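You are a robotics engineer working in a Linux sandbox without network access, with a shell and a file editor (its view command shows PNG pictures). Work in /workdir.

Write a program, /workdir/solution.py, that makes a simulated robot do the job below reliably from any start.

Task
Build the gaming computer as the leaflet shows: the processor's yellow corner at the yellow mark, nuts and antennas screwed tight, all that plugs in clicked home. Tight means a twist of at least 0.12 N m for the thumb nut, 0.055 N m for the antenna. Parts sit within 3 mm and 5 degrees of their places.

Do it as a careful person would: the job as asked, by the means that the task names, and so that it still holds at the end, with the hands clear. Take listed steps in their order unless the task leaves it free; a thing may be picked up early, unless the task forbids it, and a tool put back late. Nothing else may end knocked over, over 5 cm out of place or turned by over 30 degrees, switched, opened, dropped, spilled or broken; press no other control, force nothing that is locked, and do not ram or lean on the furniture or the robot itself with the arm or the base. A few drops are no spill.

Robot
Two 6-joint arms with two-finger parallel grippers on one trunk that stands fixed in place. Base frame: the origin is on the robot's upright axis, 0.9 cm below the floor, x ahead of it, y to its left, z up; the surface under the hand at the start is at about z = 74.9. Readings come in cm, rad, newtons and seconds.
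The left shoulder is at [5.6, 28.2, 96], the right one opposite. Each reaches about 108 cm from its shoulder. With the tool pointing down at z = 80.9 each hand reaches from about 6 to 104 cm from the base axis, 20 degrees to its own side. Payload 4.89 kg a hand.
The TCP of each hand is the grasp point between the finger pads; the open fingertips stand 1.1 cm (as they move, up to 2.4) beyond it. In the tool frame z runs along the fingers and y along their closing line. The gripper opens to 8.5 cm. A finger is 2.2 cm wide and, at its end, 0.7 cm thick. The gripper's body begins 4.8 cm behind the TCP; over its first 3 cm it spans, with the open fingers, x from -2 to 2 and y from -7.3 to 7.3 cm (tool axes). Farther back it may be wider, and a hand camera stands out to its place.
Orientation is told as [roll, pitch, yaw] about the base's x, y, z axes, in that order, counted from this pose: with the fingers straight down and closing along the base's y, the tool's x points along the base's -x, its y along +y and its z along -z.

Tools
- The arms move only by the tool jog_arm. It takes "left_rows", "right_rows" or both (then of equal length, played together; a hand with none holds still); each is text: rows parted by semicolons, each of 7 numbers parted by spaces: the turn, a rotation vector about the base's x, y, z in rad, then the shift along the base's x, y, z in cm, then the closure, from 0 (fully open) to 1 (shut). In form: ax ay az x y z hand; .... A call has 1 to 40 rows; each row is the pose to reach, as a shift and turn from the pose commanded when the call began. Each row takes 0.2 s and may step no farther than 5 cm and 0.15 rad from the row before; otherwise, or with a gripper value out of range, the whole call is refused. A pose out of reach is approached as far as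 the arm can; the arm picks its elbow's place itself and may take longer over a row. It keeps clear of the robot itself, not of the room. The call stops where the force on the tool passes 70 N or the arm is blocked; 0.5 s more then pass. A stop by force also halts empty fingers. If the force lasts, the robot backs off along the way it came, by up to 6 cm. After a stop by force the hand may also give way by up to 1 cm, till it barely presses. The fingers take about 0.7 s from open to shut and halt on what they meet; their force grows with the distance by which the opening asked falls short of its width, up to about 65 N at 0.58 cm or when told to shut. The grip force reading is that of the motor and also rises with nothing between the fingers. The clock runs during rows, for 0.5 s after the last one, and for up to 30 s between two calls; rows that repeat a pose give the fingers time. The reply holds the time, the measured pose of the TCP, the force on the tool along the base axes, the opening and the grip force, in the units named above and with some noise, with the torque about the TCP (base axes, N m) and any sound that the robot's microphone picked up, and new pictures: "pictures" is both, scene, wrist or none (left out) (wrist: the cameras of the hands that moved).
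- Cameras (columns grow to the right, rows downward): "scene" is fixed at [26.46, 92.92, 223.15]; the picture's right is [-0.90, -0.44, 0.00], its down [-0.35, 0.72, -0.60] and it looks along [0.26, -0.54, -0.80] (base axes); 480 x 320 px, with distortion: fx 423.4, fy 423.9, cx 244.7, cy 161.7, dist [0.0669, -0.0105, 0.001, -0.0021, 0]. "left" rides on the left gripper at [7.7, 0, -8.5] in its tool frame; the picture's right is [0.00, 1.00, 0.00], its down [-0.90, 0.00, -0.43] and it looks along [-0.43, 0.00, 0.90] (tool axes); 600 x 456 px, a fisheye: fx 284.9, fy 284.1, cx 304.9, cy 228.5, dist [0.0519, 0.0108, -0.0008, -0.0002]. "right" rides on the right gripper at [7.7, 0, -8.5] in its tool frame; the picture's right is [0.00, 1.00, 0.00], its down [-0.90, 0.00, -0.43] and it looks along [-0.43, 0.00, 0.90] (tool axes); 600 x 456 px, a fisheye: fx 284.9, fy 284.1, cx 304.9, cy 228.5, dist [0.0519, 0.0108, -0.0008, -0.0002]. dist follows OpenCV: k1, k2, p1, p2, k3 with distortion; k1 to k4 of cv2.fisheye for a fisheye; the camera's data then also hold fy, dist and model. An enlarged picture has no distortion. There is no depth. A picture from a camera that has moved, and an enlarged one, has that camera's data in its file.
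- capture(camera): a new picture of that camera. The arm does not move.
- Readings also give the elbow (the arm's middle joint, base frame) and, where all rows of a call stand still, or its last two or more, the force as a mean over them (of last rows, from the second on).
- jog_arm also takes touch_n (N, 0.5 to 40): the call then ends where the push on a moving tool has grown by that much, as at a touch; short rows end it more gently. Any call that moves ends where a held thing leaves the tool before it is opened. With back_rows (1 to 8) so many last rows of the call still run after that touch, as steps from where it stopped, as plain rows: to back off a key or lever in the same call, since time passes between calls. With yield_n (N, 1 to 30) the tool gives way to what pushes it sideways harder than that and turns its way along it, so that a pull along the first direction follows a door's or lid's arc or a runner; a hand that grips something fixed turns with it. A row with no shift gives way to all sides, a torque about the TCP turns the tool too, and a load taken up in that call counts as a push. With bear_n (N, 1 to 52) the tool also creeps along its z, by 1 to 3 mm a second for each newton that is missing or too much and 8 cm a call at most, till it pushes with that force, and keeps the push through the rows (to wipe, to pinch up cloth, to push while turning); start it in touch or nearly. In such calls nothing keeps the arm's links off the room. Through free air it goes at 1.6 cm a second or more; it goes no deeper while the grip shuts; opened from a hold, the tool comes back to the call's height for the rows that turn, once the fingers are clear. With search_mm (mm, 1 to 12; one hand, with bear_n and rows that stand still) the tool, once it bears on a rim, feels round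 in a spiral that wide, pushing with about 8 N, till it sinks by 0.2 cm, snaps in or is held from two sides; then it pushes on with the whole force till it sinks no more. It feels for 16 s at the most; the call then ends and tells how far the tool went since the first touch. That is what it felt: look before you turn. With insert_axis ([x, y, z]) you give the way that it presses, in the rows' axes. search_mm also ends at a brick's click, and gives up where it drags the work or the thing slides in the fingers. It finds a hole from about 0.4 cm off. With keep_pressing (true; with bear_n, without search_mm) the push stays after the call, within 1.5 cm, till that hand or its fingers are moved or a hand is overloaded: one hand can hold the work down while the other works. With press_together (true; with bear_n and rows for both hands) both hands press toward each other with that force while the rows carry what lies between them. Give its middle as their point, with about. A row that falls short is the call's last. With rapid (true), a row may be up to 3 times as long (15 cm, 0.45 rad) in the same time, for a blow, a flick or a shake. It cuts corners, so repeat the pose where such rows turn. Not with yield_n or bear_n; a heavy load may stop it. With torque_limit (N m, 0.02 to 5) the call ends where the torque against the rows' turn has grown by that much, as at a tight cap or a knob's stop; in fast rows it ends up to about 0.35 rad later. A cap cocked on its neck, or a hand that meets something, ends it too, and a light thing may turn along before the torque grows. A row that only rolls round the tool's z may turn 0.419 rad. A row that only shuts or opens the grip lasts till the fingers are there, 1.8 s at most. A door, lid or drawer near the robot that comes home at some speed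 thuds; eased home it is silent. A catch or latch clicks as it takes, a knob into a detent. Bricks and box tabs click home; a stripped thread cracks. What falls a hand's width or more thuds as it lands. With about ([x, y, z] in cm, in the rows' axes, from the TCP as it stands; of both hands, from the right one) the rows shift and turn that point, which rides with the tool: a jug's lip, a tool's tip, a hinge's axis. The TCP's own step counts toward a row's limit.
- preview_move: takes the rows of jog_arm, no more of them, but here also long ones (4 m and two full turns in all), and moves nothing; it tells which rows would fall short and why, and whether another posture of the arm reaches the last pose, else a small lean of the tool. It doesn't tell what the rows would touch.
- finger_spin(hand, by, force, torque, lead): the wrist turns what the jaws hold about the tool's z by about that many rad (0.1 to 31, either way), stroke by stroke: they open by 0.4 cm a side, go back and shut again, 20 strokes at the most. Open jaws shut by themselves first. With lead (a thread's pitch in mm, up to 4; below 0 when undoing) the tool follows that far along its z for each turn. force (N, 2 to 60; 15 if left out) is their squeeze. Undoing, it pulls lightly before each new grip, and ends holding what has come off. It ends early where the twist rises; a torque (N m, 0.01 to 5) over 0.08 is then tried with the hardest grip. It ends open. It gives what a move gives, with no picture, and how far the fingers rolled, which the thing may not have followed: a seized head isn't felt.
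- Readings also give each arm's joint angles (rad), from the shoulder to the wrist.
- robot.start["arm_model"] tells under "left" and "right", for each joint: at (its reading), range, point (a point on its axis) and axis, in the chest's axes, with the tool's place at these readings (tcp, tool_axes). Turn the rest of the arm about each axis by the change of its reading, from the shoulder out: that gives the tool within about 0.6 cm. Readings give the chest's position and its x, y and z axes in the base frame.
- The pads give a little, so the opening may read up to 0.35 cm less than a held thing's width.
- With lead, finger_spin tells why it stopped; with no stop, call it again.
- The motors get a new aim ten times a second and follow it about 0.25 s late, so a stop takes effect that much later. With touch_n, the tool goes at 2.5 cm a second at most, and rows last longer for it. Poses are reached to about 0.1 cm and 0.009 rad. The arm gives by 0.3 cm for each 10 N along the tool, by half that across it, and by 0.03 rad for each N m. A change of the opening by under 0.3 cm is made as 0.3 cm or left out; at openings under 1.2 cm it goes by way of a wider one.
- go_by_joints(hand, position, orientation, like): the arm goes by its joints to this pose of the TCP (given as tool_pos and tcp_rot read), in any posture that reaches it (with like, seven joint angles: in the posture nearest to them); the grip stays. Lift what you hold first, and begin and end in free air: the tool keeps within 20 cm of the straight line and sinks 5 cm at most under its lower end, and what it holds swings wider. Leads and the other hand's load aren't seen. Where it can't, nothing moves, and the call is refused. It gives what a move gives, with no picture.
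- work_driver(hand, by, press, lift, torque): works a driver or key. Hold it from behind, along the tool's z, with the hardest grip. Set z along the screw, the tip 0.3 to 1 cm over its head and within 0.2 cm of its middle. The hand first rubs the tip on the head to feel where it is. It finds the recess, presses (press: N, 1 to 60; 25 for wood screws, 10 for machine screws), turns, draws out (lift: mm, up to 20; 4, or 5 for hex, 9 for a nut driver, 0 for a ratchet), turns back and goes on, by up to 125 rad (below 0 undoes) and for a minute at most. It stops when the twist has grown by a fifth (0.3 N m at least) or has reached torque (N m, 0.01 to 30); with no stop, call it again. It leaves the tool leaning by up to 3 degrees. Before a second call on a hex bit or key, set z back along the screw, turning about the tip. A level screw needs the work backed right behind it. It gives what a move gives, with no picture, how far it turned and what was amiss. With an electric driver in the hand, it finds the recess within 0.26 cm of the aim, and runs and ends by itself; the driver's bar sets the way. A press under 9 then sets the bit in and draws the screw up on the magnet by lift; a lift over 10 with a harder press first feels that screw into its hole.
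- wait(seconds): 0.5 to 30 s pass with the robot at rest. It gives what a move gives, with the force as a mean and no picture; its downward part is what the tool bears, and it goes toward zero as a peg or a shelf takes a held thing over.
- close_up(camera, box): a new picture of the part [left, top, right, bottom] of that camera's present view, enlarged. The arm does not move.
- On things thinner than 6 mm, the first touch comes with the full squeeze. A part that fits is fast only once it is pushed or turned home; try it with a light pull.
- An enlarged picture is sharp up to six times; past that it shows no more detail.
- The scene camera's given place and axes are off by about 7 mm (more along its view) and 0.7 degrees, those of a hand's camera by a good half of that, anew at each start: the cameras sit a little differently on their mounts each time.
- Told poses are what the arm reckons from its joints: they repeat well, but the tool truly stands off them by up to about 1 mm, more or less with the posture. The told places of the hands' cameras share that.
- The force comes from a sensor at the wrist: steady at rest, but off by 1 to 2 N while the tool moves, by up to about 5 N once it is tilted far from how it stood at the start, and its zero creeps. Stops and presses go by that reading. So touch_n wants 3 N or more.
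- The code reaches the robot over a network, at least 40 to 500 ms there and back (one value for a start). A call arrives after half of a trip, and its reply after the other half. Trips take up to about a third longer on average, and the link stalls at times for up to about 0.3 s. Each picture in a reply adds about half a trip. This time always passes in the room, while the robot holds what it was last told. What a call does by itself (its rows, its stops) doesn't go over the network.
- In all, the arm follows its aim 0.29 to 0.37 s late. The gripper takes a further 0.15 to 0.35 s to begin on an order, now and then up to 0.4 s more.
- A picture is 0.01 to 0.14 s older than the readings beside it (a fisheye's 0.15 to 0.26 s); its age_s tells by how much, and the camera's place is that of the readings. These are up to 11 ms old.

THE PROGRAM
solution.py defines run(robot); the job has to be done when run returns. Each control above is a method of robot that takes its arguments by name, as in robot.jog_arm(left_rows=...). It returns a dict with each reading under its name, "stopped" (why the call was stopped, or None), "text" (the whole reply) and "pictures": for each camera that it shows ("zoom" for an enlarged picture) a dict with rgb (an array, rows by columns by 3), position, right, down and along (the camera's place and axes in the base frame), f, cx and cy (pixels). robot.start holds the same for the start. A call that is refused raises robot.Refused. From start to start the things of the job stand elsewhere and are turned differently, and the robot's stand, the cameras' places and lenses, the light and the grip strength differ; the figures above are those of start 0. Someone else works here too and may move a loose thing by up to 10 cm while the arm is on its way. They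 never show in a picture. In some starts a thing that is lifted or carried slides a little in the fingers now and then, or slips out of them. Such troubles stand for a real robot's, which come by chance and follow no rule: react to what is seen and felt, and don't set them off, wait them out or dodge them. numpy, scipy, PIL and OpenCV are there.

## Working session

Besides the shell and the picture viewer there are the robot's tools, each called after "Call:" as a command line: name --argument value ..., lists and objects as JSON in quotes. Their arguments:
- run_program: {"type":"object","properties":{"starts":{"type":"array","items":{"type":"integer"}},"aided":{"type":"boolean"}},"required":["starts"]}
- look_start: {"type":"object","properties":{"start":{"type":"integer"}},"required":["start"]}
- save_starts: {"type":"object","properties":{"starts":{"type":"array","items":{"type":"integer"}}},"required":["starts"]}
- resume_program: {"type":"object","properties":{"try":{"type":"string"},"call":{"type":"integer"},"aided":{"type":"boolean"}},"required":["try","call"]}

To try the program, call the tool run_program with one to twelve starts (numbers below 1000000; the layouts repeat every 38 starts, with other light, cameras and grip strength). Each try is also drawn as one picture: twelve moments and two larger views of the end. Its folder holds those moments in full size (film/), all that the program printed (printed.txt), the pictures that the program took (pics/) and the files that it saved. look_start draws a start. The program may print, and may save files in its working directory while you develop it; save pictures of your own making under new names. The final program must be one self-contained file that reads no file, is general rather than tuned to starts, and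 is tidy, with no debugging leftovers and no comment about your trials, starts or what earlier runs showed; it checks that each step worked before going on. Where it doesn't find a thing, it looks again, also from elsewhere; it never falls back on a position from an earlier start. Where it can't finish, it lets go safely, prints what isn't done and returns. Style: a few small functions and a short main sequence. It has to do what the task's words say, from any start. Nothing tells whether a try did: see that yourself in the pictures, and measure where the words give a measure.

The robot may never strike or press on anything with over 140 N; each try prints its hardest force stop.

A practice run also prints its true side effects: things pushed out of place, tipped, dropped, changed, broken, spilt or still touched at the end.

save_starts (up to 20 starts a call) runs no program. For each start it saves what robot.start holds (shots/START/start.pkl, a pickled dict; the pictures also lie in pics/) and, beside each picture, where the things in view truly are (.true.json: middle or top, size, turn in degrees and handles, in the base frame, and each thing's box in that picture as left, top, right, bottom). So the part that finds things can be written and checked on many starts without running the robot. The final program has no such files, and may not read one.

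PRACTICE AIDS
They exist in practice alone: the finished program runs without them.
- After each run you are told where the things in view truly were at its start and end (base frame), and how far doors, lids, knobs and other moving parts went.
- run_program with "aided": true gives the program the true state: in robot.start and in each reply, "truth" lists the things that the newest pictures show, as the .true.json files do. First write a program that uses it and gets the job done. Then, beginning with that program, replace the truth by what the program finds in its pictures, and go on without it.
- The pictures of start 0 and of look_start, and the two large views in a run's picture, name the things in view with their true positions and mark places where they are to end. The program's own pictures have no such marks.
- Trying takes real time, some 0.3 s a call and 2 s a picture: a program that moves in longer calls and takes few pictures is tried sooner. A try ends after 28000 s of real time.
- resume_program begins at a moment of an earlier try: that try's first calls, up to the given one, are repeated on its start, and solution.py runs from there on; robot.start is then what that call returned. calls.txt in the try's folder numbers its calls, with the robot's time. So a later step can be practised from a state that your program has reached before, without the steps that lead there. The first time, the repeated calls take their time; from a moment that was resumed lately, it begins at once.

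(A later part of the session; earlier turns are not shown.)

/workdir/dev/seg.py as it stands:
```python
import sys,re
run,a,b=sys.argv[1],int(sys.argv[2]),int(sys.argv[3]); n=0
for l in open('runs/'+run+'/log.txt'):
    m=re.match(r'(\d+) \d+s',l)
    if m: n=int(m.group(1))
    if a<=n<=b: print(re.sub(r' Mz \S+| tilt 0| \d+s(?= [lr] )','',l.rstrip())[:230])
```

```bash
cd /workdir; V=1 python dev/brief.py runs/035_* | grep -E '^##|^nut|^anten' | cut -c1-420; grep -c leant runs/035_*/log.txt
```

```text
## runs/035_start119
nut 74: L-mount-.92 p5 h.84 p9 h.36 p1 h.37 o[.07 .34 0.] -6 0 0 -4 1 3g -1 3 1 -1 2 9g 8g 0g -2 -2 0 3g -5 0 1 4 -1 1g 3 5 11g 14g 11g 11g 12g 19g 15g 18g 24g 20g o[.02 -.04 0.]
nut 443: L-mount-.99 p6 h.99 p6 h.31 p9 h.31 p1 h.31 o[.05 .29 0.] 0 0 2 1 0 0g -1 0 0 0 1 13g 12g 12g 11g 12g 14g 13g 13g 13g 16g 15g 15g 17g 23g o[.02 -.01 .01]
anten 1085: L-mount-.87 p6 h.85 p6 h.25 p9 h.25 p1 h.25 o[.13 .16 .01] 2 0 0 0 5 7g 1g 6 10g 5g 6g 4g 2 0 1 5 11g 11g 21g 22g o[.19 .04 .08]
anten 1298: L-mount-.92 p6 h.72 p6 h.23 p9 h.23 p1 h.23 o[.1 .17 .01] -4 3 0 -1 0 1g 2 0 1 5! 20g 17g o[.14 .15 .03] 2604s
## runs/035_start120
nut 93: L-mount-.92 p4 h.81 p9 h.29 p1 h.29 o[.08 .32 .01] 2 -2 1 0 -1 0g 0 -1 0 0 0 0g 5 0g -1 0 0 0g 1 0 0 1 -4 10g 10g 15g 15g 16g 21g 24g o[.01 -.01 0.]
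nut 377: L-mount-.99 p4 h.4 p9 h.27 p1 h.27 o[.06 .26 0.] 2 1 2 2 0 2g 1 0 0 1 5 16g 14g 17g 17g 20g 24g o[.02 .01 0.]
anten 1085: L-mount-.87 **1088where it was; S64 S78 L-mount-.87 p4 h.36 p9 h.36 p1 h.37 o[.09 .25 .01] -1 5 0g 0 1 2g 3 7 0g 6 5g 3g 4 -1 2 5 3g 15g 20g o[.05 -.02 .01]
anten 1289: L-mount-.97 p4 h.27 p9 h.27 p1 h.27 o[.02 .29 .01] 1 4 2 1 0 1g 1 1 -1 0 4 0g 0 8 9g 13g 17g o[.06 .01 .05] 3180s
## runs/035_start128
nut 109: L-mount-1. p4 h1.14 p4 h.31 p9 h.31 p1 h.31 o[.05 .29 0.] 2 1 0 1 0 2g 0 0 1 1 1 1g 5! 12g 12g 18g 18g 23g 29g o[.03 -.05 .01]
nut 306: L-mount-1. p4 h.45 p9 h.3 p1 h.3 o[.05 .24 0.] 2 0 2 0 -1 1g 0 1 0 0 2 10g 15g 22g 18g 25g 32g o[.02 .06 0.]
anten 891: L-mount-1. p5 h.54 p9 h.34 p1 h.34 o[.11 .03 .02] -1 0 -1 -1 0 1g 5! 17g 15g o[.13 .25 .03]
anten 988: L-mount-1. p5 h.58 p9 h.29 p1 h.29 o[.1 .07 .02] 0 0 1 0 0 0g 5! 19g 13g o[.04 -.01 0.] 2849s
## runs/035_start131
nut 73: L-mount-.97 p5 h1.18 p5 h.41 p9 h.41 p1 h.41 o[.08 .41 0.] 2 0 -3 0 1 1g 4 2 2 1 0 2g 3 -2 2 0 -1 2g 2 1 3 0 -1 1g 5! 19g 25g 33g o[.01 -.01 0.]
nut 280: L-mount-1. A(.93 .34) p4 h.79 p9 h.49 p1 h.49 o[.06 .35 .01] 1 1 0 0 1 1g 0 -1 -1 1 -1 1g -2 3 5! 27g 28g o[.02 .04 0.]
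anten 831: L-mount-.92 p5 h.27 p9 h.26 p1 h.27 o[.07 .21 0.] 0 0 -4 5! 6g 8g 3g 0 5! 2g 3 1g -6 7 8g 2g 4 2g 5! 16g 55g o[.17 .04 .08]
anten 1005: L-mount-.99 p4 h.43 p9 h.42 p1 h.43 o[.11 .13 .01] 0 0 -3 1 1 0g -2 0 5! 37g 22g o[.07 .09 .01] 2598s
## runs/035_start134
nut 73: L-mount-1. p5 h.89 p9 h.34 p1 h.34 o[.06 .3 0.] 0 0 0 -2 -1 1g -1 -1 -1 -1 -1 0g -1 -1 -1 0 8 14g 15g 18g 21g 27g o[.04 -.07 .01]
nut 277: L-mount-1. p5 h.88 p9 h.39 p1 h.39 o[.03 .3 0.] 0 0 -1 0 0 1g 0 2 0 -1 0 1g 0 0 2 12 12g 21g 18g 26g 32g o[.05 .02 .01]
anten 824: L-mount-1. A(.85 .79) p6 h.72 p6 h.33 p9 h.33 p1 h.33 o[.02 .23 .01] -1 0 1 -1 1 3g 0 10 7g 8g 13g 17g o[.04 .02 0.]
anten 968: L-mount-1. A(.91 .92) p6 h.68 p9 h.31 p1 h.31 o[.09 .35 .03] 2 0 0 0 0 3g 0 5! 13g 13g o[.11 .24 .03] 2507s
## runs/035_start139
nut 103: L-mount-.92 p5 h.77 p9 h.35 p1 h.34 o[.08 .34 0.] 0 2 0 0 0 0g 1 -1 0 0 0 2g 2 5! 13g 17g 30g 31g o[.04 -.03 0.]
nut 267: L-mount-.97 p4 h.51 p9 h.37 p1 h.37 o[.06 .35 0.] -1 0 -1 1 0 2g 1 -1 0 0 3 4g 5! 21g 28g o[.03 .01 0.]
anten 749: L-mount-.97 p4 h.88 p4 h.24 p9 h.24 p1 h.25 o[.02 .29 .01] 0 0 1 2 0 2g 5! 23g 17g o[.12 .27 .03]
anten 837: L-mount-.71 p4 h.28 p9 h.28 p1 h.28 o[.16 .12 .02] -3 1 0 0 -1 0g 5! 19g 19g o[.13 .27 .03] 2475s
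## runs/035_start157
nut 73: L-mount-.92 p4 h.8 p9 h.31 p1 h.31 o[.07 .34 0.] 6 4g 0 1 2 9g 6g 4g 2 -4 2 6g 1g -1 -7 0 0 13g 9g 7g 12g 3g -3 7g 11g 10g 5g 2 -2 12g 19g 28g 33g o[.03 -.02 .01]
nut 439: L-mount-.99 p3 h.31 p9 h.31 p1 h.31 o[.06 .31 0.] 0 0 0 0 0 0g 1 0 0 7 16g 20g 35g 30g o[.02 -.02 .01]
anten 869: L-mount-.79 p5 h.29 p9 h.29 p1 h.29 o[.09 .21 .01] 5 8g 9g 2g 5! 5g 4g 0 7 8g 7g 8g 9g 13g 0g 5! 4g 10g o[.15 .06 .09]
anten 1078: L-mount-.92 p5 h.2 p9 h.2 p1 h.2 o[.09 .2 .01] -1 -1 -2 0 0 3g 0 1 0 5! 22g 30g o[.11 .14 .02] 2235s
## runs/035_start160
nut 74: L-mount-.99 p4 h.59 p9 h.43 p1 h.43 o[.07 .33 0.] 0 3 -3 2 3 4g 2 0 0 0 0 2g 5 2g 0 2 3 3g 1 2 5! 28g 30g o[.03 -.02 0.]
nut 256: L-mount-1. p4 h.38 p9 h.38 p1 h.38 o[.03 .25 0.] 1 1 -1 0 -1 2g 0 0 0 -2 2 2g 2 5! 23g 32g o[.04 -.03 0.]
anten 708: L-mount-.92 A(.90 .93) p6 h.7 p9 h.29 p1 h.29 o[.09 .13 .01] 4 -4 4 0 0 2g -4 -2 5! 24g 35g o[.01 -.21 .08]
anten 801: L-mount-.99 A(.76 .72) p5 h.27 p9 h.27 p1 h.27 o[.11 .1 .02] 0 0 -1 -1 5! 22g 28g o[.05 .07 0.] 1935s
## runs/035_start169
nut 73: L-mount-.97 p4 h.73 p9 h.39 p1 h.39 o[.07 .41 0.] 2 -1 1 -1 1 4g 0 2 -2 -2 -4 4g 1 2 0 -5 -3 4g 3 0 -1 1 1 1g 0 10 12g 18g 17g 18g 26g 23g o[.01 -.04 0.]
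nut 353: L-mount-1. p4 h.41 p9 h.41 p1 h.41 o[.05 .33 0.] -1 1 1 2 2 1g 0 2 -1 1 0 1g -2 5 0 1 10 14g 16g 16g 21g 25g o[0. .03 0.]
anten 935: L-mount-.92 p3 h.2 p9 h.2 p1 h.2 o[.08 .2 .01] 2 5! 1g 5! 4g 1g 1 5! 7g 2g 0 3g 0 5! 2g 5! 22g 27g o[.16 .12 .03]
anten 1125: L-mount-.99 p4 h.55 p9 h.45 p1 h.45 o[.1 .18 .01] 0 2 0 2 0 3g -2 0 8 14g 13g o[.05 .08 .01] 2469s
## runs/035_start170
nut 111: L-mount-.92 p4 h.42 p9 h.42 p1 h.42 o[.1 .45 0.] -3 1 0 0 0 2g 0 0 4 0 0 4g -1 -1 8 2g 0 0g 1 1 2 1 5 2g 0 1 0 0 3 13g 20g 26g 33g o[.02 -.04 .01]
nut 383: L-mount-.99 p4 h.52 p9 h.43 p1 h.43 o[.07 .38 0.] 1 -3 -1 0 -2 1g 4 0 0 1 0 4g -2 1 -2 1 0 6g 10g 18g 24g 28g o[.03 0. .01]
anten 897: L-mount-.79 A(.83 .86) p3 h.31 p9 h.32 p1 h.31 o[.12 .18 .01] 2 3 1 0 0 7g -4g 0 0 1 -2 0g -1 24 30g o[.04 -.02 0.]
anten 1030: L-mount-.97 p4 h.25 p9 h.26 p1 h.25 o[.03 .28 .02] -4 0 0 0 4 4g -1 0 5! 26g 27g o[.09 .12 .02] 2586s
## runs/035_start173
nut 103: L-mount-.92 p4 h.4 p9 h.41 p1 h.4 o[.08 .42 0.] -2 -1 1 -1 -1 1g -1 0 -1 0 -1 1g -1 1 -2 5 10g 14g 18g 22g 19g 28g 32g o[.01 .01 0.]
nut 317: L-mount-.97 p4 h.46 p9 h.46 p1 h.46 o[.05 .41 0.] 0 0 0 0 -1 1g 1 0 1 1 1 1g -1 1 0 10 16g 20g 19g 22g 25g o[.03 .02 0.]
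anten 859: L-mount-.97 p4 h.38 p9 h.38 p1 h.38 o[.16 .08 .02] 1 0 0 1 -1 0g 0 5! 13g 19g o[.03 .07 0.]
anten 961: L-mount-.87 p4 h.31 p9 h.32 p1 h.32 o[.06 .25 0.] 0 -1 0 0 0 0g -2 5! 18g 18g o[.13 .27 .03] 2322s
## runs/035_start89
nut 73: L-mount-.99 p5 h.82 p9 h.3 p1 h.3 o[.07 .3 0.] 1 2 1 0 2 4g 1 0 1 1 -1 3g 7 12g 15g 17g 17g 21g 28g o[.08 -.12 0.]
nut 266: L-mount-.97 p5 h.78 p9 h.29 p1 h.29 o[.05 .31 0.] 0 -1 2 2 3 1g -1 -1 1 -1 9 13g 15g 12g 19g 17g 28g 28g o[.02 .01 0.]
anten 799: L-mount-.99 A(.90 .95) p5 h.57 p9 h.35 p1 h.35 o[.15 .09 .02] 0 -1 2 0 -1 3g 0 0 -1 -1 2 14g 13g o[.02 .1 .01]
anten 923: L-mount-1. A(.92 .95) p6 h.63 p9 h.32 p1 h.31 o[.12 .06 .02] 3 2 1 0 0 0g 3 5! 14g 16g o[.13 .23 .03] 2488s
runs/035_start119/log.txt:0
runs/035_start120/log.txt:0
runs/035_start128/log.txt:0
runs/035_start131/log.txt:0
runs/035_start134/log.txt:0
runs/035_start139/log.txt:0
runs/035_start157/log.txt:0
runs/035_start160/log.txt:0
runs/035_start169/log.txt:0
runs/035_start170/log.txt:0
runs/035_start173/log.txt:0
runs/035_start89/log.txt:0
```

```bash
cd /workdir; V=1 python dev/brief.py runs/035_start128 runs/035_start120 runs/035_start170 runs/035_start131 | grep -E '^##|\*\*' | cut -c1-700; cat src/g_bench.py
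```

```text
## runs/035_start128
proce 24: L-mount-1. THUD **33of the fingers; S90 S127 o[3.95 .05 .22] L-mount-1. THUD **51of the fingers; S104 S123 o[.09 .11 .01] R-mount-.92 p4 h.08 p4 h.01 p9 h.01 p1 h-0. o[.01 .1 .03]
fan 483: L-mount-1. **487where it was; S105 S111 o[18.71 -5.07 .14] L-mount-1. p5 h.02 p5 h.03 p22 SNAP h-.1 p1 h-.1
stick 568: L-mount-1. A([0. 0.) **581no free way; L-mount-1. **583it fell short; L-mount-1. A(1.08 1.12) p4 h.18 p22 SNAP h.05 p1 h.05
stick 601: L-mount-.99 A([0. 0.) **616it fell short; L-mount-.99 A([0. 0.) **623no free way; L-mount-.99 A([0. 0.) **629no free way;… **632to be seen; S73 S77 S78 S75 S83 S86 o[27.58 -1. 1.57] L-mount-.99 A(1.11 1.10) p4 h.14 p22 SNAP h.05 p1 h.05
card 715: R-mount-.92 A(.40 .88) **730in the fingers; R-mount-.93 p5 h.7 p5 h.59 p22 h.34 p37 SNAP h.02 p1 h.02
## runs/035_start120
proce 24: L-mount-.99 **33not get it; S99 S130 L-mount-.97 p5 h.03 p5 h-0. p9 h-0. p1 h-0. o[.04 .06 0.]
card 715: R-hand_-1. **728where it was; R-hand_-1. **733where it was; R-hand_-1. **736no free way; R-hand_-1. **743no free way; R-hand_-1. L-hand_.87 A(.40 1.07) **758in the fingers; S88 S107 o[25.27 -.88 1.63] L-hand_.61 **780of the fingers; S108 S117 o[17.21 -1. 1.58] L-hand_.26 R-mount-.92 p5 h.71 p5 h.58 p22 h.52 p37 SNAP h.03 p1 h.02
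anten 1085: L-mount-.87 **1088where it was; S64 S78 L-mount-.87 p4 h.36 p9 h.36 p1 h.37 o[.09 .25 .01] -1 5 0g 0 1 2g 3 7 0g 6 5g 3g 4 -1 2 5 3g 15g 20g o[.05 -.02 .01]
## runs/035_start170
proce 24: L-set_d-1. **33of the fingers; S101 S113 o[26.17 -1.93 .68] R-mount-.92 p4 h.03 p4 h.01 p9 h.01 p1 h.01 o[.04 .04 0.]
coole 68: L-mount-.97 **78of the fingers; S75 S89 o[17.68 -1.35 .64] L-mount-.97 p3 h1.24 p9 h-.04 p1 h-.03 o[.05 .03 .01]
stick 658: R-mount-.97 A([0. 0.) **672no free way; R-mount-.97… **674it fell short; R-mount-.97 A(.90 .91) p5 h.69 p5 h.55 p22 SNAP h.12 p1 h.12
## runs/035_start131
stick 522: R-mount-.99 A([0. 0.) **535no free way; R-mount-.99 A(1.06 1.08) p5 h.13 p22 SNAP h-.06 p1 h-.07
card 601: S93 S112 o[48.98 -.09 2.4] R-drag S95 S96 o[48.96 -.03 2.41] R-pull p8 p8 S83 S91 o[43.78 -.05 2.41] R-pull p7 p7 S86 S91 o[37.92 -.12 2.4] R-shove S92 S106 o[37.43 -.11 2.62] R-hand_0. A(.78 .78) L-mount-.99 A(.88 .90) **712in the fingers; L-mount-.99 p3 h.29 p22 h.02 p37 h-.02 p52 SNAP h-.08 p1 h-.08 R-drag
# ------------------------------------------------------------------------------------------------------- bench

class Bench:
    """The robot, and what it knows of the things on the table."""

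    def __init__(self, robot):
        self.robot, self.arms = robot, [Arm(robot, "left"), Arm(robot, "right")]
        self.frame, self.trays, self.parts, self.things = None, [], [], []

    def other(self, arm):
        return self.arms[arm is self.arms[0]]

    def nearest(self, point):
        return min(self.arms, key=lambda arm: norm(arm.base - point))

    def displaced(self):
        """A tray that has yet to be put back, if any."""
        return next((tray for tray in self.trays if norm(tray.aside) > 2.5), None)

    def obstacles(self, *but):
        table = box(30, 250, -150, 150, 0, self.frame.pose[2, 3] if self.frame else 0)[None]
        return np.concatenate([table] + [thing.solids for thing in self.things if thing not in but])

    def ground(self, points, *but):
        """The height of the highest known surface at each of these points."""
        solids = self.obstacles(*but)
        offsets = (points[:, None] - solids[:, 0]) * [1, 1, 0]
        under = (abs(dot(offsets[:, :, None], solids[:, 1:])) <= dot(solids[:, 1:], solids[:, 1:])).all(2)
        return (under * (solids[:, 0, 2] + abs(solids[:, 1:, 2]).sum(1))).max(1)

    def inland(self, points, beyond=0):
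        """How far points lie within the stretch of table that the frame and the trays, and so much behind, take up."""
        outline = np.vstack([corners(self.frame.solids)] + [corners(tray.solids) - tray.aside + depth * tray.pose[:3, 1]
                                                            for tray in self.trays for depth in (0, beyond)])
        sides = ConvexHull(outline[:, :2]).equations
        return -(points[..., :2] @ sides[:, :2].T + sides[:, 2]).max(-1)

    def scattered(self, margin):
        """Points all over that stretch of table, so far within it."""
        points = self.frame.pose[:3, 3] + RANDOM.uniform(-1, 1, (1500, 3)) * [25, 45, 0]
        return points[self.inland(points) > margin]

    def move(self, thing, place):
        """Notes a thing's new pose; what sits in it goes along."""
        for part in self.parts:
            if part.holder is thing:
                part.pose = place @ inv(thing.pose) @ part.pose
        thing.pose, thing.aside = place, thing.aside + thing.jostled * (place - thing.pose)[:3, 3]
        for arm in self.arms:
            if arm.load is thing:
                arm.hold = inv(arm.tool) @ place

    def look(self, arm, points, margin=1.0):
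        """An enlarged picture of some points and of so many cm around them."""
        lens = self.robot.start["pictures"][arm.side]
        local = apply(inv(arm.tool @ arm.mount @ arm.lens), points)
        angle = np.arctan2(norm(local[:, :2]), local[:, 2])[:, None]
        pixels = [lens["cx"], lens["cy"]] + lens["f"] * unit(local[:, :2]) * (angle + lens["dist"][0] * angle ** 3)
        border = margin * lens["f"] / norm(local)[:, None]
        size = np.array(lens["rgb"].shape[1::-1])
        low, high = np.clip([(pixels - border).min(0), (pixels + border).max(0)], 0, size)
        half = np.clip((high - low) / 2, max(50, 0.3 * max(high - low)), 220)
        middle = np.clip((low + high) / 2, half, size - half)
        reply = self.robot.close_up(camera=arm.side, box=[int(side) for side in (*middle - half, *middle + half)])
        return View(reply["pictures"]["zoom"], arm, np.concatenate([each.body for each in self.arms]))

    def room(self, arm, tools, enough):
        """How far the arm and its load stay from everything else at each of these poses."""
        solids = arm.solids(tools)
        if arm.load:
            solids = np.concatenate([solids, carry(tools @ arm.hold, arm.load.shape.solids)], 1)
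        return np.minimum(clearance(solids, self.obstacles(arm.load), enough),
                          clearance(solids, self.other(arm).body, 2 * enough) / 2)

    def route(self, arm, goal):
        """A free way to a pose, as straight as can be; None if there is none."""
        ends = arm.posture(np.array([arm.aim, goal]))
        margins = self.room(arm, np.array([arm.aim, goal]), 2.5) - 0.15
        lifts = [(0, 0), (3, 3), (6, 6), (10, 10), (15, 15), (22, 22), *RANDOM.uniform(0, 28, (80, 2))]
        for attempt, lift in enumerate(lifts):
            vias = ends.copy()
            vias[:, 2] += lift
            if attempt > 5:
                vias += RANDOM.normal(size=(2, 6)) * [0.1, 8, 0, 0.2, 0.2, 0.3] * RANDOM.uniform(0, 1.3, (2, 1))
                vias = np.array([vias[0], vias.mean(0) + RANDOM.uniform(0, 1, 6) * [0, -25, 12, 0, 0, 0], vias[1]])
            tools = arm.path([ends[0], *in_reach(vias)[:3 * attempt], ends[1]])
            needed = np.minimum(*(margin + 0.3 * norm((tools - end)[:, :2, 3]) + 3 * gap(tools, end)[1]
                                  for margin, end in zip(margins, (arm.aim, goal))))
            reachable = arm.spare(tools).min() > min(arm.spare(arm.aim), 0) - 1
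            if reachable and (self.room(arm, tools, 2.5) >= np.minimum(needed, 2.4)).all():
                return tools
        return None

    def travel(self, arm, goal):
        tools = self.route(arm, goal)
        if tools is None:
            raise Trouble(f"the {arm.side} arm has no free way")
        stopped = arm.jog([*tools, goal])
        if stopped:
            reached = np.dot((1, 20), gap(tools, arm.tool)).argmin()
            arm.line(tools[max(reached - 3, 0)])
            raise Trouble(f"the {arm.side} arm was stopped on its way: {stopped}", cost=12)
        if np.any(np.greater(gap(arm.tool, goal), (0.15, 0.02))):
            arm.aim = arm.tool

    def park(self, arm):
        aside = pose([42, 52 * arm.sign, 112]) @ DOWN
        if gap(arm.aim, aside)[0] > 1:
            self.travel(arm, aside)

    def viewpoints(self, arm, target, distance, slant):
        """Free poses of the tool from which its camera sees a point from above, past the fingers."""
        count = 500
        lean = unit(RANDOM.normal(size=(count, 3)) * [1, 1, 0]) * slant * RANDOM.random((count, 1)) ** 0.5
        eye = arm.mount[:3, 3] + distance * unit(Z - 0.2 * X)
        tools = pose(target, lean) @ yawed(RANDOM.uniform(-np.pi, np.pi, count)) @ DOWN @ pose(-eye)
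        tools = tools[arm.spare(tools) > 1]
        return tools[self.room(arm, tools, 3) >= 3] if len(tools) else tools
```

```bash
cd /workdir; cat src/c_arm.py src/e_plan.py
```

```text
# -------------------------------------------------------------------------------------------------------- arms

UPPER_ARM, FOREARM, SIDE_STEP, WRIST, HAND = 42.5, 39.2, 13.4, 10.0, 24.2
STRETCH, WIDEST, SLACK, DRIFT = UPPER_ARM + FOREARM - 0.6, 8.5, 0.7, 0.007


def camera_pose(picture):
    return from_axes(picture["right"], picture["down"], picture["along"], picture["position"])


def in_reach(postures):
    """These postures, drawn in as far as the arm's length asks."""
    postures = np.array(postures)
    postures[..., 1] = np.clip(postures[..., 1], 22, np.sqrt(STRETCH ** 2 - postures[..., 2] ** 2))
    return postures


class Arm:
    """One arm. Its posture is told by six numbers: the azimuth of the arm's plane, the wrist's radius and height
    in that plane, and the wrist's pitch, swing and roll."""

    def __init__(self, robot, side):
        self.robot, self.side, self.sign = robot, side, 1 if side == "left" else -1
        self.base = np.array([6, 42 * self.sign, 96.0])
        self.load = self.hold = self.grip = None
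        self.clicks = self.push = 0
        self.read(robot.start)
        self.aim, self.opening = self.tool, WIDEST
        self.mount, self.lens = inv(self.tool) @ camera_pose(robot.start["pictures"][side]), np.eye(4)

    def read(self, reply):
        turn = Rotation.from_euler("xyz", reply[self.side + "_tcp_rot"]).as_rotvec()
        self.tool = pose(reply[self.side + "_tool_pos"], turn) @ DOWN
        self.width, self.squeeze = reply[self.side + "_gripper_width"], reply[self.side + "_finger_force"]
        self.force, self.torque = np.array([reply[self.side + "_force"], reply[self.side + "_wrist_torque"]])
        self.clicks += "snap" in str(reply.get("heard"))
        if self.load:
            self.load.pose = self.tool @ self.hold
            if not self.holds(self.grip):
                self.load.pose = pose(-60 * Z) @ self.load.pose  # out of the way until it is found
                self.load.holder = self.load = None
                self.aim = self.tool
                raise Trouble("it slipped out of the fingers")
        return reply

    def holds(self, grip):
        return self.squeeze > 5 and max(grip.width - 0.6, 0.3) < self.width < grip.width + 0.4

    def twist(self, point):
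        """The torque on the tool about the upright through a point."""
        return (self.torque + np.cross(self.tool[:3, 3] - point, self.force) / 100)[2]

    def posture(self, tool):
        wrist = tool[..., :3, 3] - HAND * tool[..., :3, 2] - self.base
        radius = np.sqrt(np.maximum(dot(wrist[..., :2], wrist[..., :2]) - SIDE_STEP ** 2, 1))
        azimuth = np.arctan2(wrist[..., 1], wrist[..., 0]) + self.sign * np.arctan2(SIDE_STEP, radius)
        local = pose(turn=-azimuth[..., None] * Z) @ tool @ DOWN
        dip, swing, roll = Rotation.from_matrix(local[..., :3, :3]).as_euler("YXZ").T
        radius, height = radius - WRIST * np.cos(dip), wrist[..., 2] + WRIST * np.sin(dip)
        return np.stack([azimuth, radius, height, -dip, swing, roll], -1)

    def wrist_pose(self, posture, pitch):
        azimuth, radius, height = posture.T[:3, ..., None]
        place = radius * X - self.sign * SIDE_STEP * Y + height * Z
        return pose(self.base, azimuth * Z) @ pose(place, -pitch[..., None] * Y)

    def tool_at(self, posture):
        swing, roll = posture.T[4:, ..., None]
        wrist = self.wrist_pose(posture, posture[..., 3])
        return wrist @ pose(WRIST * X, swing * X) @ pose(-HAND * Z, roll * Z) @ DOWN

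    def above(self, tool, height):
        return self.tool_at(in_reach(self.posture(pose(height * Z) @ tool)))

    def links(self, posture):
        """The poses of the upper arm, at the shoulder, and of the forearm, at the wrist."""
        span = np.clip(norm(posture[..., 1:3]), 5, STRETCH)
        slope = np.arctan2(posture[..., 2], posture[..., 1])
        up, down = (np.arccos((a ** 2 + span ** 2 - b ** 2) / (2 * a * span))
                    for a, b in ((UPPER_ARM, FOREARM), (FOREARM, UPPER_ARM)))
        return self.wrist_pose(posture * [1, 0, 0, 0, 0, 0], slope + up), self.wrist_pose(posture, slope - down)

    def spare(self, tool):
        """How much reach is left at these poses; below zero where a joint would be beyond its range or the
        camera would meet the forearm."""
        posture = self.posture(tool)
        _, radius, height, pitch, swing, roll = posture.T
        camera = (inv(self.links(posture)[1]) @ tool @ self.mount)[..., :3, 3] - self.sign * SIDE_STEP * Y
        allowed = (abs(roll) < 2.97) & (abs(swing) < 1.15) & (pitch > -1) & (pitch < 1.8) & (radius > 20)
        allowed &= norm(camera - np.minimum(camera, 0) * X) > 11
        return np.where(allowed, STRETCH - np.hypot(radius, height), -9)

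    def solids(self, tools, hand=None):
        """The boxes of the hand and the arm at each of these poses."""
        posture, s = self.posture(tools), self.sign
        wrist = np.array([box(-5.8, 7, -4, 4, -4, 4), box(-4, 4, 4 * s, 18.5 * s, -4, 4)])
        forearm = np.array([box(-FOREARM, 6, 8.5 * s, 18 * s, -4.4, 4.4), box(-4.4, 4.4, 6 * s, 20 * s, -6, 6)])
        upper_arm = np.array([box(0, 37, -5.5, 5.5, -5.5, 5.5), box(36, UPPER_ARM + 6, -8 * s, 18 * s, -6, 6)])
        return np.concatenate([carry(tools, gripper(self.width) if hand is None else hand),
                               carry(self.wrist_pose(posture, posture[:, 3]), wrist),
                               *map(carry, self.links(posture), (upper_arm, forearm))], 1)

    @property
    def body(self):
        return self.solids(self.tool[None])[0]

    @property
    def pads(self):
        return self.tool @ pose((fingertip(self.width) - 1) * Z)

    def jog(self, tools, **options):
        """Plays these poses as rows, in as many calls as it takes or until a call is stopped; returns why, if so."""
        for first in range(0, len(tools), 40):
            chunk = np.array(tools[first:first + 40])
            rows = np.c_[rotvec(chunk @ inv(self.aim)), chunk[:, :3, 3] - self.aim[:3, 3],
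                         np.full(len(chunk), 1 - self.opening / WIDEST)]
            text = ";".join(" ".join(f"{number:.5f}" for number in row) for row in rows)
            reply = self.read(self.robot.jog_arm(**{self.side + "_rows": text}, **options))
            distance, angle = gap(self.tool, chunk[-1])
            if reply["stopped"] or distance > 0.8 or angle > 0.06:
                self.aim = self.tool
                return reply["stopped"] or "it fell short"
            self.aim = chunk[-1]
        return None

    def line(self, goal, step=2.0, rest=1, **options):
        """Moves the tool straight to a pose."""
        distance, angle = gap(self.aim, goal)
        count = int(max(distance / step, angle / 0.1)) + 1
        change = np.r_[goal[:3, 3] - self.aim[:3, 3], rotvec(goal @ inv(self.aim))]
        shares = np.minimum(np.arange(1, count + rest + 1) / count, 1)
        return self.jog(about(self.aim[:3, 3], np.outer(shares, change)) @ self.aim, **options)

    def shift(self, by, **options):
        return self.line(pose(by) @ self.aim, **options)

    def jaws(self, opening):
        self.opening = float(np.clip(opening, 0, WIDEST))
        return self.jog([self.aim] * 2)

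    def bear(self, tools, force):
        self.jog(tools, bear_n=force, insert_axis=[0, 0, -1])
        self.aim, self.push = self.tool, force

    def press(self, force, circling=0):
        """Bears down with a force, standing still or in circles of so many cm that help a part off a rim.
        A push bends the arm outward, so the tool is drawn in to match."""
        draw = DRIFT * (force - self.push) * yawed(self.posture(self.aim)[0])[:3, 0]
        phase = np.linspace(0, 8 * np.pi, 36 if circling else 6)[:, None]
        circle = np.c_[np.cos(phase) * X + np.sin(phase) * Y, np.sin(1.5 * phase) * Z / 16]
        change = circling * np.sin(phase / 8) * circle - np.minimum(phase / 12, 1) * np.r_[draw, 0 * Z]
        self.bear(about(self.aim[:3, 3], change) @ self.aim, force)

    def ease_off(self):
        """Ends a press, which has led the commanded pose far beyond the true one."""
        self.press(1.5)

    def let_go(self, holder):
        self.load.holder, self.load = holder, None
        self.jaws(self.width + SLACK)

    def path(self, postures):
        """The tool's poses along straight lines between postures, at most one row apart."""
        tools = []
        for start, end in zip(postures, postures[1:]):
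            probe = self.tool_at(np.linspace(start, end, 13))
            distance, angle = gap(probe[:-1], probe[1:])
            count = int(12 * max(distance.max() / 4.4, angle.max() / 0.135)) + 1
            shares = np.r_[np.arange(count) + 0.5, count] / count
            tools += list(self.tool_at(start + np.outer(shares, end - start)))
        return np.array(tools)


# ------------------------------------------------------------------------------------------------------- grips

TILTS = np.radians(np.arange(-67.5, 68, 7.5))


@dataclass
class Grips:
    """Ways to hold a part: the tool's pose in the part's axes, the width between the jaws, how deep they take it,
    what the grip costs, and whether the part can be mounted so."""
    tool: np.ndarray
    width: np.ndarray
    bite: np.ndarray
    cost: np.ndarray
    mounts: np.ndarray

    @classmethod
    def of(cls, rows):
        return cls(*map(np.array, zip(*rows)))

    def __getitem__(self, which):
        return Grips(*(values[which] for values in vars(self).values()))

    def __len__(self):
        return len(self.cost)

    def some(self, count):
        """A mixed choice that favours the cheap ones."""
        return self[np.argsort(self.cost + 8 * RANDOM.random(len(self)))[:count]]

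    def hands(self):
        """The boxes of the pads once they are shut, and of the hand as it comes with the jaws a little open."""
        made = {w: np.concatenate([gripper(w + 0.2)[:4], gripper(w + SLACK)]) for w in set(self.width)}
        return np.array([made[w] for w in self.width])


def side_grips(solid, axis, out, bite, extra, mounts):
    """Grips that close along an axis of a box and come in over one of its sides."""
    half, closing = norm(solid[1:]), np.eye(3)[axis]
    sideways, width = np.cross(closing, out), 2 * half[axis]
    room = max(half @ abs(sideways) - 1.2, 0)
    count = int(room / 1.4 + 0.3)
    for offset, tilt, sign in itertools.product(np.arange(-count, count + 1) * room / max(count, 1), TILTS, (1, -1)):
        along = np.sin(tilt) * sideways - np.cos(tilt) * out
        height = half @ abs(out) - bite + 0.5 + 0.6 * (np.cos(tilt) + abs(np.sin(tilt)))
        origin = solid[0] + offset * sideways + height * out + (1.1 - fingertip(width)) * along
        cost = (3 * tilt ** 2 + 1.2 * abs(tilt) / max(bite, 0.3) + 0.25 * offset ** 2) * (1 if mounts else 0.15)
        tool = from_axes(np.cross(sign * closing, along), sign * closing, along, origin)
        yield tool, width, bite, cost + extra, mounts and abs(tilt) < 1.1


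@functools.lru_cache(None)
def grips_of(part):
    mounting = {(index, axis): (bite * part.scale, cost) for index, axis, bite, cost in part.kind.grips}
    rows, boxes = [], enumerate(part.shape.solids[:2])
    for (index, solid), axis, out in itertools.product(boxes, range(3), (X, Y, Z, -X, -Y, -Z)):
        size = 2 * norm(solid[1:])
        if out[2] > 0 and (index, axis) in mounting:
            rows += side_grips(solid, axis, out, *mounting[index, axis], True)
        elif out[axis] == 0 and 0.4 < size[axis] < WIDEST - SLACK:
            for bite in {np.clip(size @ abs(out) - 0.25, 0.35, most) for most in (1.0, 2.0)}:
                rows += side_grips(solid, axis, out, bite, 1 / bite + 0.5 / np.delete(size, axis).min(), False)
    grips = Grips.of(rows)
    return grips[clearance(carry(grips.tool, grips.hands()), part.shape.cores, 0.1) > -0.02]


def pokes(points):
    """The shut fingertips, turned and tilted in every way, with their lowest edge at one of these points; the
    first point is preferred."""
    ways = list(side_grips(box(0, 0, 0, 0, 1, 1), 0, Z, 1, 0, True))
    return Grips.of((pose(point) @ turn @ tool, width, bite, cost + 4 * rank, mounts)
                    for rank, point in enumerate(points) for turn in yawed(np.arange(12) * np.pi / 12)
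                    for tool, width, bite, cost, mounts in ways)


def from_above(tools):
    return (tools[..., 2, 2] < -0.3) & (abs(tools[..., 2, 1]) < 0.72)


def grip_costs(arm, grips, places, obstacles):
    """What each grip costs with the part at each of these places; infinite where it can't be."""
    hands, costs = grips.hands(), np.full((len(places), len(grips)), np.inf)
    tools = places[:, None] @ grips.tool
    place, grip = np.nonzero(from_above(tools))
    if len(grip):
        tools = tools[place, grip]
        spare = np.minimum(arm.spare(tools), arm.spare(pose(3 * Z) @ tools))
        place, grip, tools, spare = (values[spare > 0] for values in (place, grip, tools, spare))
    if len(grip):
        solids = arm.solids(tools, hands[grip])
        room = np.minimum(clearance(solids[:, :10], obstacles, 0.6), clearance(solids[:, 10:], obstacles, 0.9) - 0.2)
        roll = np.maximum(abs(arm.posture(tools)[:, 5]) - 1.5, 0)
        cost = grips.cost[grip] + 0.15 * np.maximum(3 - spare, 0) ** 2 + 6 * (0.6 - room) ** 3 + 0.1 * roll ** 2
        costs[place, grip] = np.where(room > 0.08, cost, np.inf)
    return costs


def cheapest(grips, costs):
    """The grips that can be at one of the places, each at its lowest cost."""
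    return replace(grips, cost=costs.min(0))[np.isfinite(costs.min(0))]
```

```bash
cd /workdir; python dev/seg.py 035_start128 568 640 | cut -c1-260
```

```text
568 l 2 [70.61 20.62 81.27] F [-.8 1.3 -.4] w 3.85 .0
===== first memory stick 568
snap 568
plan left mount .0 z [0. 0. -1.] w .61
569 l 12 [81.14 -1.59 87.8] F [-1. 1.1 .1] w 1.32 .1
watch first memory stick .50/.67 .62/.85 [.09 .17 .03] [-.4 -.1 .1] TRUE [.04 -.04 .02]
571 l 4 [81.24 -1.39 81.79] F [-.8 .8 -.5] w 1.32 .1
miss [-.01 -.06 -.13]
watch first memory stick .71/.95 .71/.99 [-0. .01 -0.] [-0. -0. -0.] TRUE [.04 -.05 .03]
573 l 2 [81.28 -1.4 80.28] F [-.8 1.1 -.2] w 1.32 .0
574 l 6 touch_n=4 [81.28 -1.42 78.39] F [-1.1 1.3 -.2] w 1.32 .1
575 l 2 [81.28 -1.42 78.39] F [-1. 1.3 -.2] w .68 45.0
576 l 7 [81.26 -1.38 81.41] F [-1.4 1. -1.1] w .68 45.3
577 l 13 [79.27 27.54 89.87] F [-1. 1. -1.4] w .68 45.2
miss [.06 -.11 -.06]
watch frame .53/.94 [.01 .02 .01] [0. 0. 0.] TRUE [.02 -.06 -.32]
in_grip .43/.66 [-.01 -.04 .02] [.1 -.1 0.] TRUE [-.02 .02 .03] tilt 2
580 r 33 [64.41 29.82 95.81] F [2. -3.7 -.5] w 8.53 .1
aside [0. 0. 0.] [-0. 0. 0.] TRUE [-.03 -.02 .05] tilt 2
TROUBLE 581 first memory stick the right arm has no free way
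plan left mount .0 z [0. 0. -1.] w .61
582 r 40 [64.16 20.16 98.58] F [2.6 -3.2 -.2] w 8.53 .0
583 r 5 [64.29 27.66 96.47] F [2.6 -4. .2] w 8.53 .1
miss [-.12 .02 .09]
TROUBLE 583 first memory stick the right arm was stopped on its way: it fell short
plan left mount .0 z [0. 0. -1.] w .61
584 r 35 [41.88 -52. 112.03] F [.7 .8 .7] w 8.53 .1
585 l 3 [79.25 27.57 89.85] F [-1. 1.1 -1.1] w .68 45.9
miss [.03 -.1 -.09]
watch frame .52/.94 [-0. -0. 0.] [0. 0. 0.] TRUE [.02 -.05 -.32]
in_grip .40/.58 [-.01 .03 -.01] [.1 -0. -0.] TRUE [.01 -.08 .08] tilt 1
588 r 28 [64.62 20.26 93.05] F [3.1 -4. -.2] w 8.53 .1
590 r 28 [41.91 -51.99 112.07] F [1.1 .4 .2] w 8.53 .0
aside .47/1.08 .53/1.12 [0. 0. 0.] [0. -0. 0.] TRUE [-.01 -.05 .07] tilt 1
in_grip .36/.59 [-0. -.01 -0.] [.2 -0. 0.] TRUE [-0. -.04 .07] tilt 1
591 l 4 [79.19 27.56 81.78] F [-1.2 1. -.5] w .68 45.6
miss [-.03 -.12 -.06]
watch frame .54/.83 [-.01 .03 -.02] [0. 0. -0.] TRUE [.03 -.08 -.31]
in_grip .50/.76 [-0. .01 0.] [.1 0. -0.] TRUE [-.04 -.04 .04] tilt 1
594 l 3 [79.18 27.56 81.07] F [-.8 1.1 -.6] w .68 45.4
miss [-.04 -.15 -.05]
595 l 2 [79.29 27.78 80.75] F [-1.1 .9 -.8] w .68 45.1
596 l 6 bear_n=4.2 [79.24 27.7 79.96] F [-.8 -1.7 .3] w .68 45.0
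height [.04 .18 0.]
597 l 6 bear_n=22 [79.23 27.65 79.83] F [-4.1 -1.2 21.2] w .68 45.5 {'heard': 'snap'}
height [.07 .05 .01]
598 l 6 bear_n=1.5 [79.23 27.65 79.83] F [-1.4 -1.7 1.6] w .68 45.8
height [.07 .05 .01]
599 l 2 [79.23 27.64 79.83] F [-1.4 1.3 -.5] w 1.4 .0
600 l 4 [79.3 27.76 81.79] F [-.8 1.1 -1.2] w 1.4 .1
miss [.07 .11 -.11]
601 l 2 [79.29 27.76 83.29] F [-1. .7 -1.] w 1.4 .1
miss [.06 .11 -.11]
===== second memory stick 601
snap 601
plan left mount .5 z [-0. .13 -.99] w .61
602 l 17 [81.81 -5.03 87.78] F [-1. .5 -.7] w 1.4 .0
miss [0. .14 -.13]
watch second memory stick .64/.92 .66/.97 [.13 .19 0.] [0. -0. .1] TRUE [-.01 -.06 .05]
604 l 4 [81.99 -5. 82.] F [-1.4 .6 -.8] w 1.4 .0
watch second memory stick .74/1.02 .76/1.32 [.03 -0. -.03] [.1 0. 0.] TRUE [-.04 -.06 .08]
606 l 2 [82. -5.04 80.35] F [-1.5 1. -.7] w 1.4 .0
607 l 6 touch_n=4 [82.02 -5.03 78.49] F [-.9 .8 -.6] w 1.4 .0
608 l 2 [82.02 -5.02 78.49] F [-.8 .7 -.6] w .68 45.5
609 l 7 [82.01 -4.99 81.48] F [-1. .9 -1.3] w .68 45.0
610 l 13 [81.87 27.56 90.08] F [-1.1 .5 -1.] w .68 44.8
watch frame .53/.92 [-.02 -0. -0.] [0. 0. 0.] TRUE [.04 -.08 -.31]
in_grip .50/1.00 [-.01 0. 0.] [.2 .1 -.2] TRUE [.04 -.1 .09]
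613 r 39 [65.76 26.47 93.68] F [2.5 -3.9 -.4] w 8.53 .0
615 r 38 [61.36 13.22 96.17] F [2.4 -3.4 -.6] w 8.53 .0
616 r 8 [65.36 24.71 93.88] F [2.1 -4.1 -.3] w 8.53 .0
aside [0. 0. 0.] [0. -0. 0.] TRUE [.03 -.1 .09]
TROUBLE 616 second memory stick the right arm was stopped on its way: it fell short
plan left mount .3 z [-0. .13 -.99] w .61
617 r 35 [42.01 -51.97 111.93] F [1.4 1. .5] w 8.53 .1
618 l 3 [81.86 27.49 90.11] F [-1.4 1. -.7] w .68 45.3
watch frame .47/.88 [-0. .01 0.] [0. 0. 0.] TRUE [.05 -.09 -.31]
in_grip .59/1.09 [-.02 .04 0.] [.1 -0. -.1] TRUE [.05 -.07 .06]
621 r 40 [67.04 27.9 95.85] F [2.6 -3.9 -.5] w 8.53 .1
622 r 2 [67.13 28.43 96.13] F [2.4 -3.5 -.5] w 8.53 .1
aside [0. 0. 0.] [-0. 0. -0.] TRUE [.04 -.13 .06]
TROUBLE 623 second memory stick the right arm has no free way
plan left mount .3 z [-0. .13 -.99] w .61
624 r 40 [42. -51.98 111.92] F [.8 .3 .5] w 8.53 .1
625 l 3 [81.86 27.49 90.11] F [-1.2 1. -.9] w .68 44.7
watch frame .51/.91 [0. -0. 0.] [0. 0. -0.] TRUE [.04 -.09 -.31]
in_grip .58/1.08 [-.02 .04 0.] [.1 -0. -.1] TRUE [.05 -.07 .06]
628 r 39 [66.78 28.89 95.52] F [2.8 -3.7 -.6] w 8.53 .1
aside [0. 0. 0.] [-0. 0. -0.] TRUE [.04 -.03 .06]
TROUBLE 629 second memory stick the right arm has no free way
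TROUBLE 629 second memory stick the right arm has no free way
630 r 39 [42. -51.98 111.93] F [1.2 .9 .2] w 8.53 .2
631 l 19 [62.96 35.71 102.81] F [-1.7 1.5 -1.2] w .68 45.4
TROUBLE 632 second memory stick the frame is not to be seen
633 l 26 [76.74 10.86 105.29] F [-1.8 .3 -1.2] w .68 45.4
635 l 21 [66.06 50.34 93.45] F [-1.3 .9 -.8] w .68 45.1
636 l 35 touch_n=4 [66.17 50.37 79.23] F [-1. 1.2 -.1] w .68 45.0 row 26 (left hand): touch
637 l 2 [66.15 50.36 79.24] F [-1.4 1.4 -.8] w 1.4 .0
638 l 12 [66.08 50.32 87.3] F [-1.3 1.2 -.9] w 1.4 .0
snap 638
639 l 20 [73.63 62.14 98.33] F [-1. 2.1 -.2] w 1.4 .0
640 l 2 [73.63 62.14 98.31] F [-.8 2.2 -.3] w 8.53 .1
```

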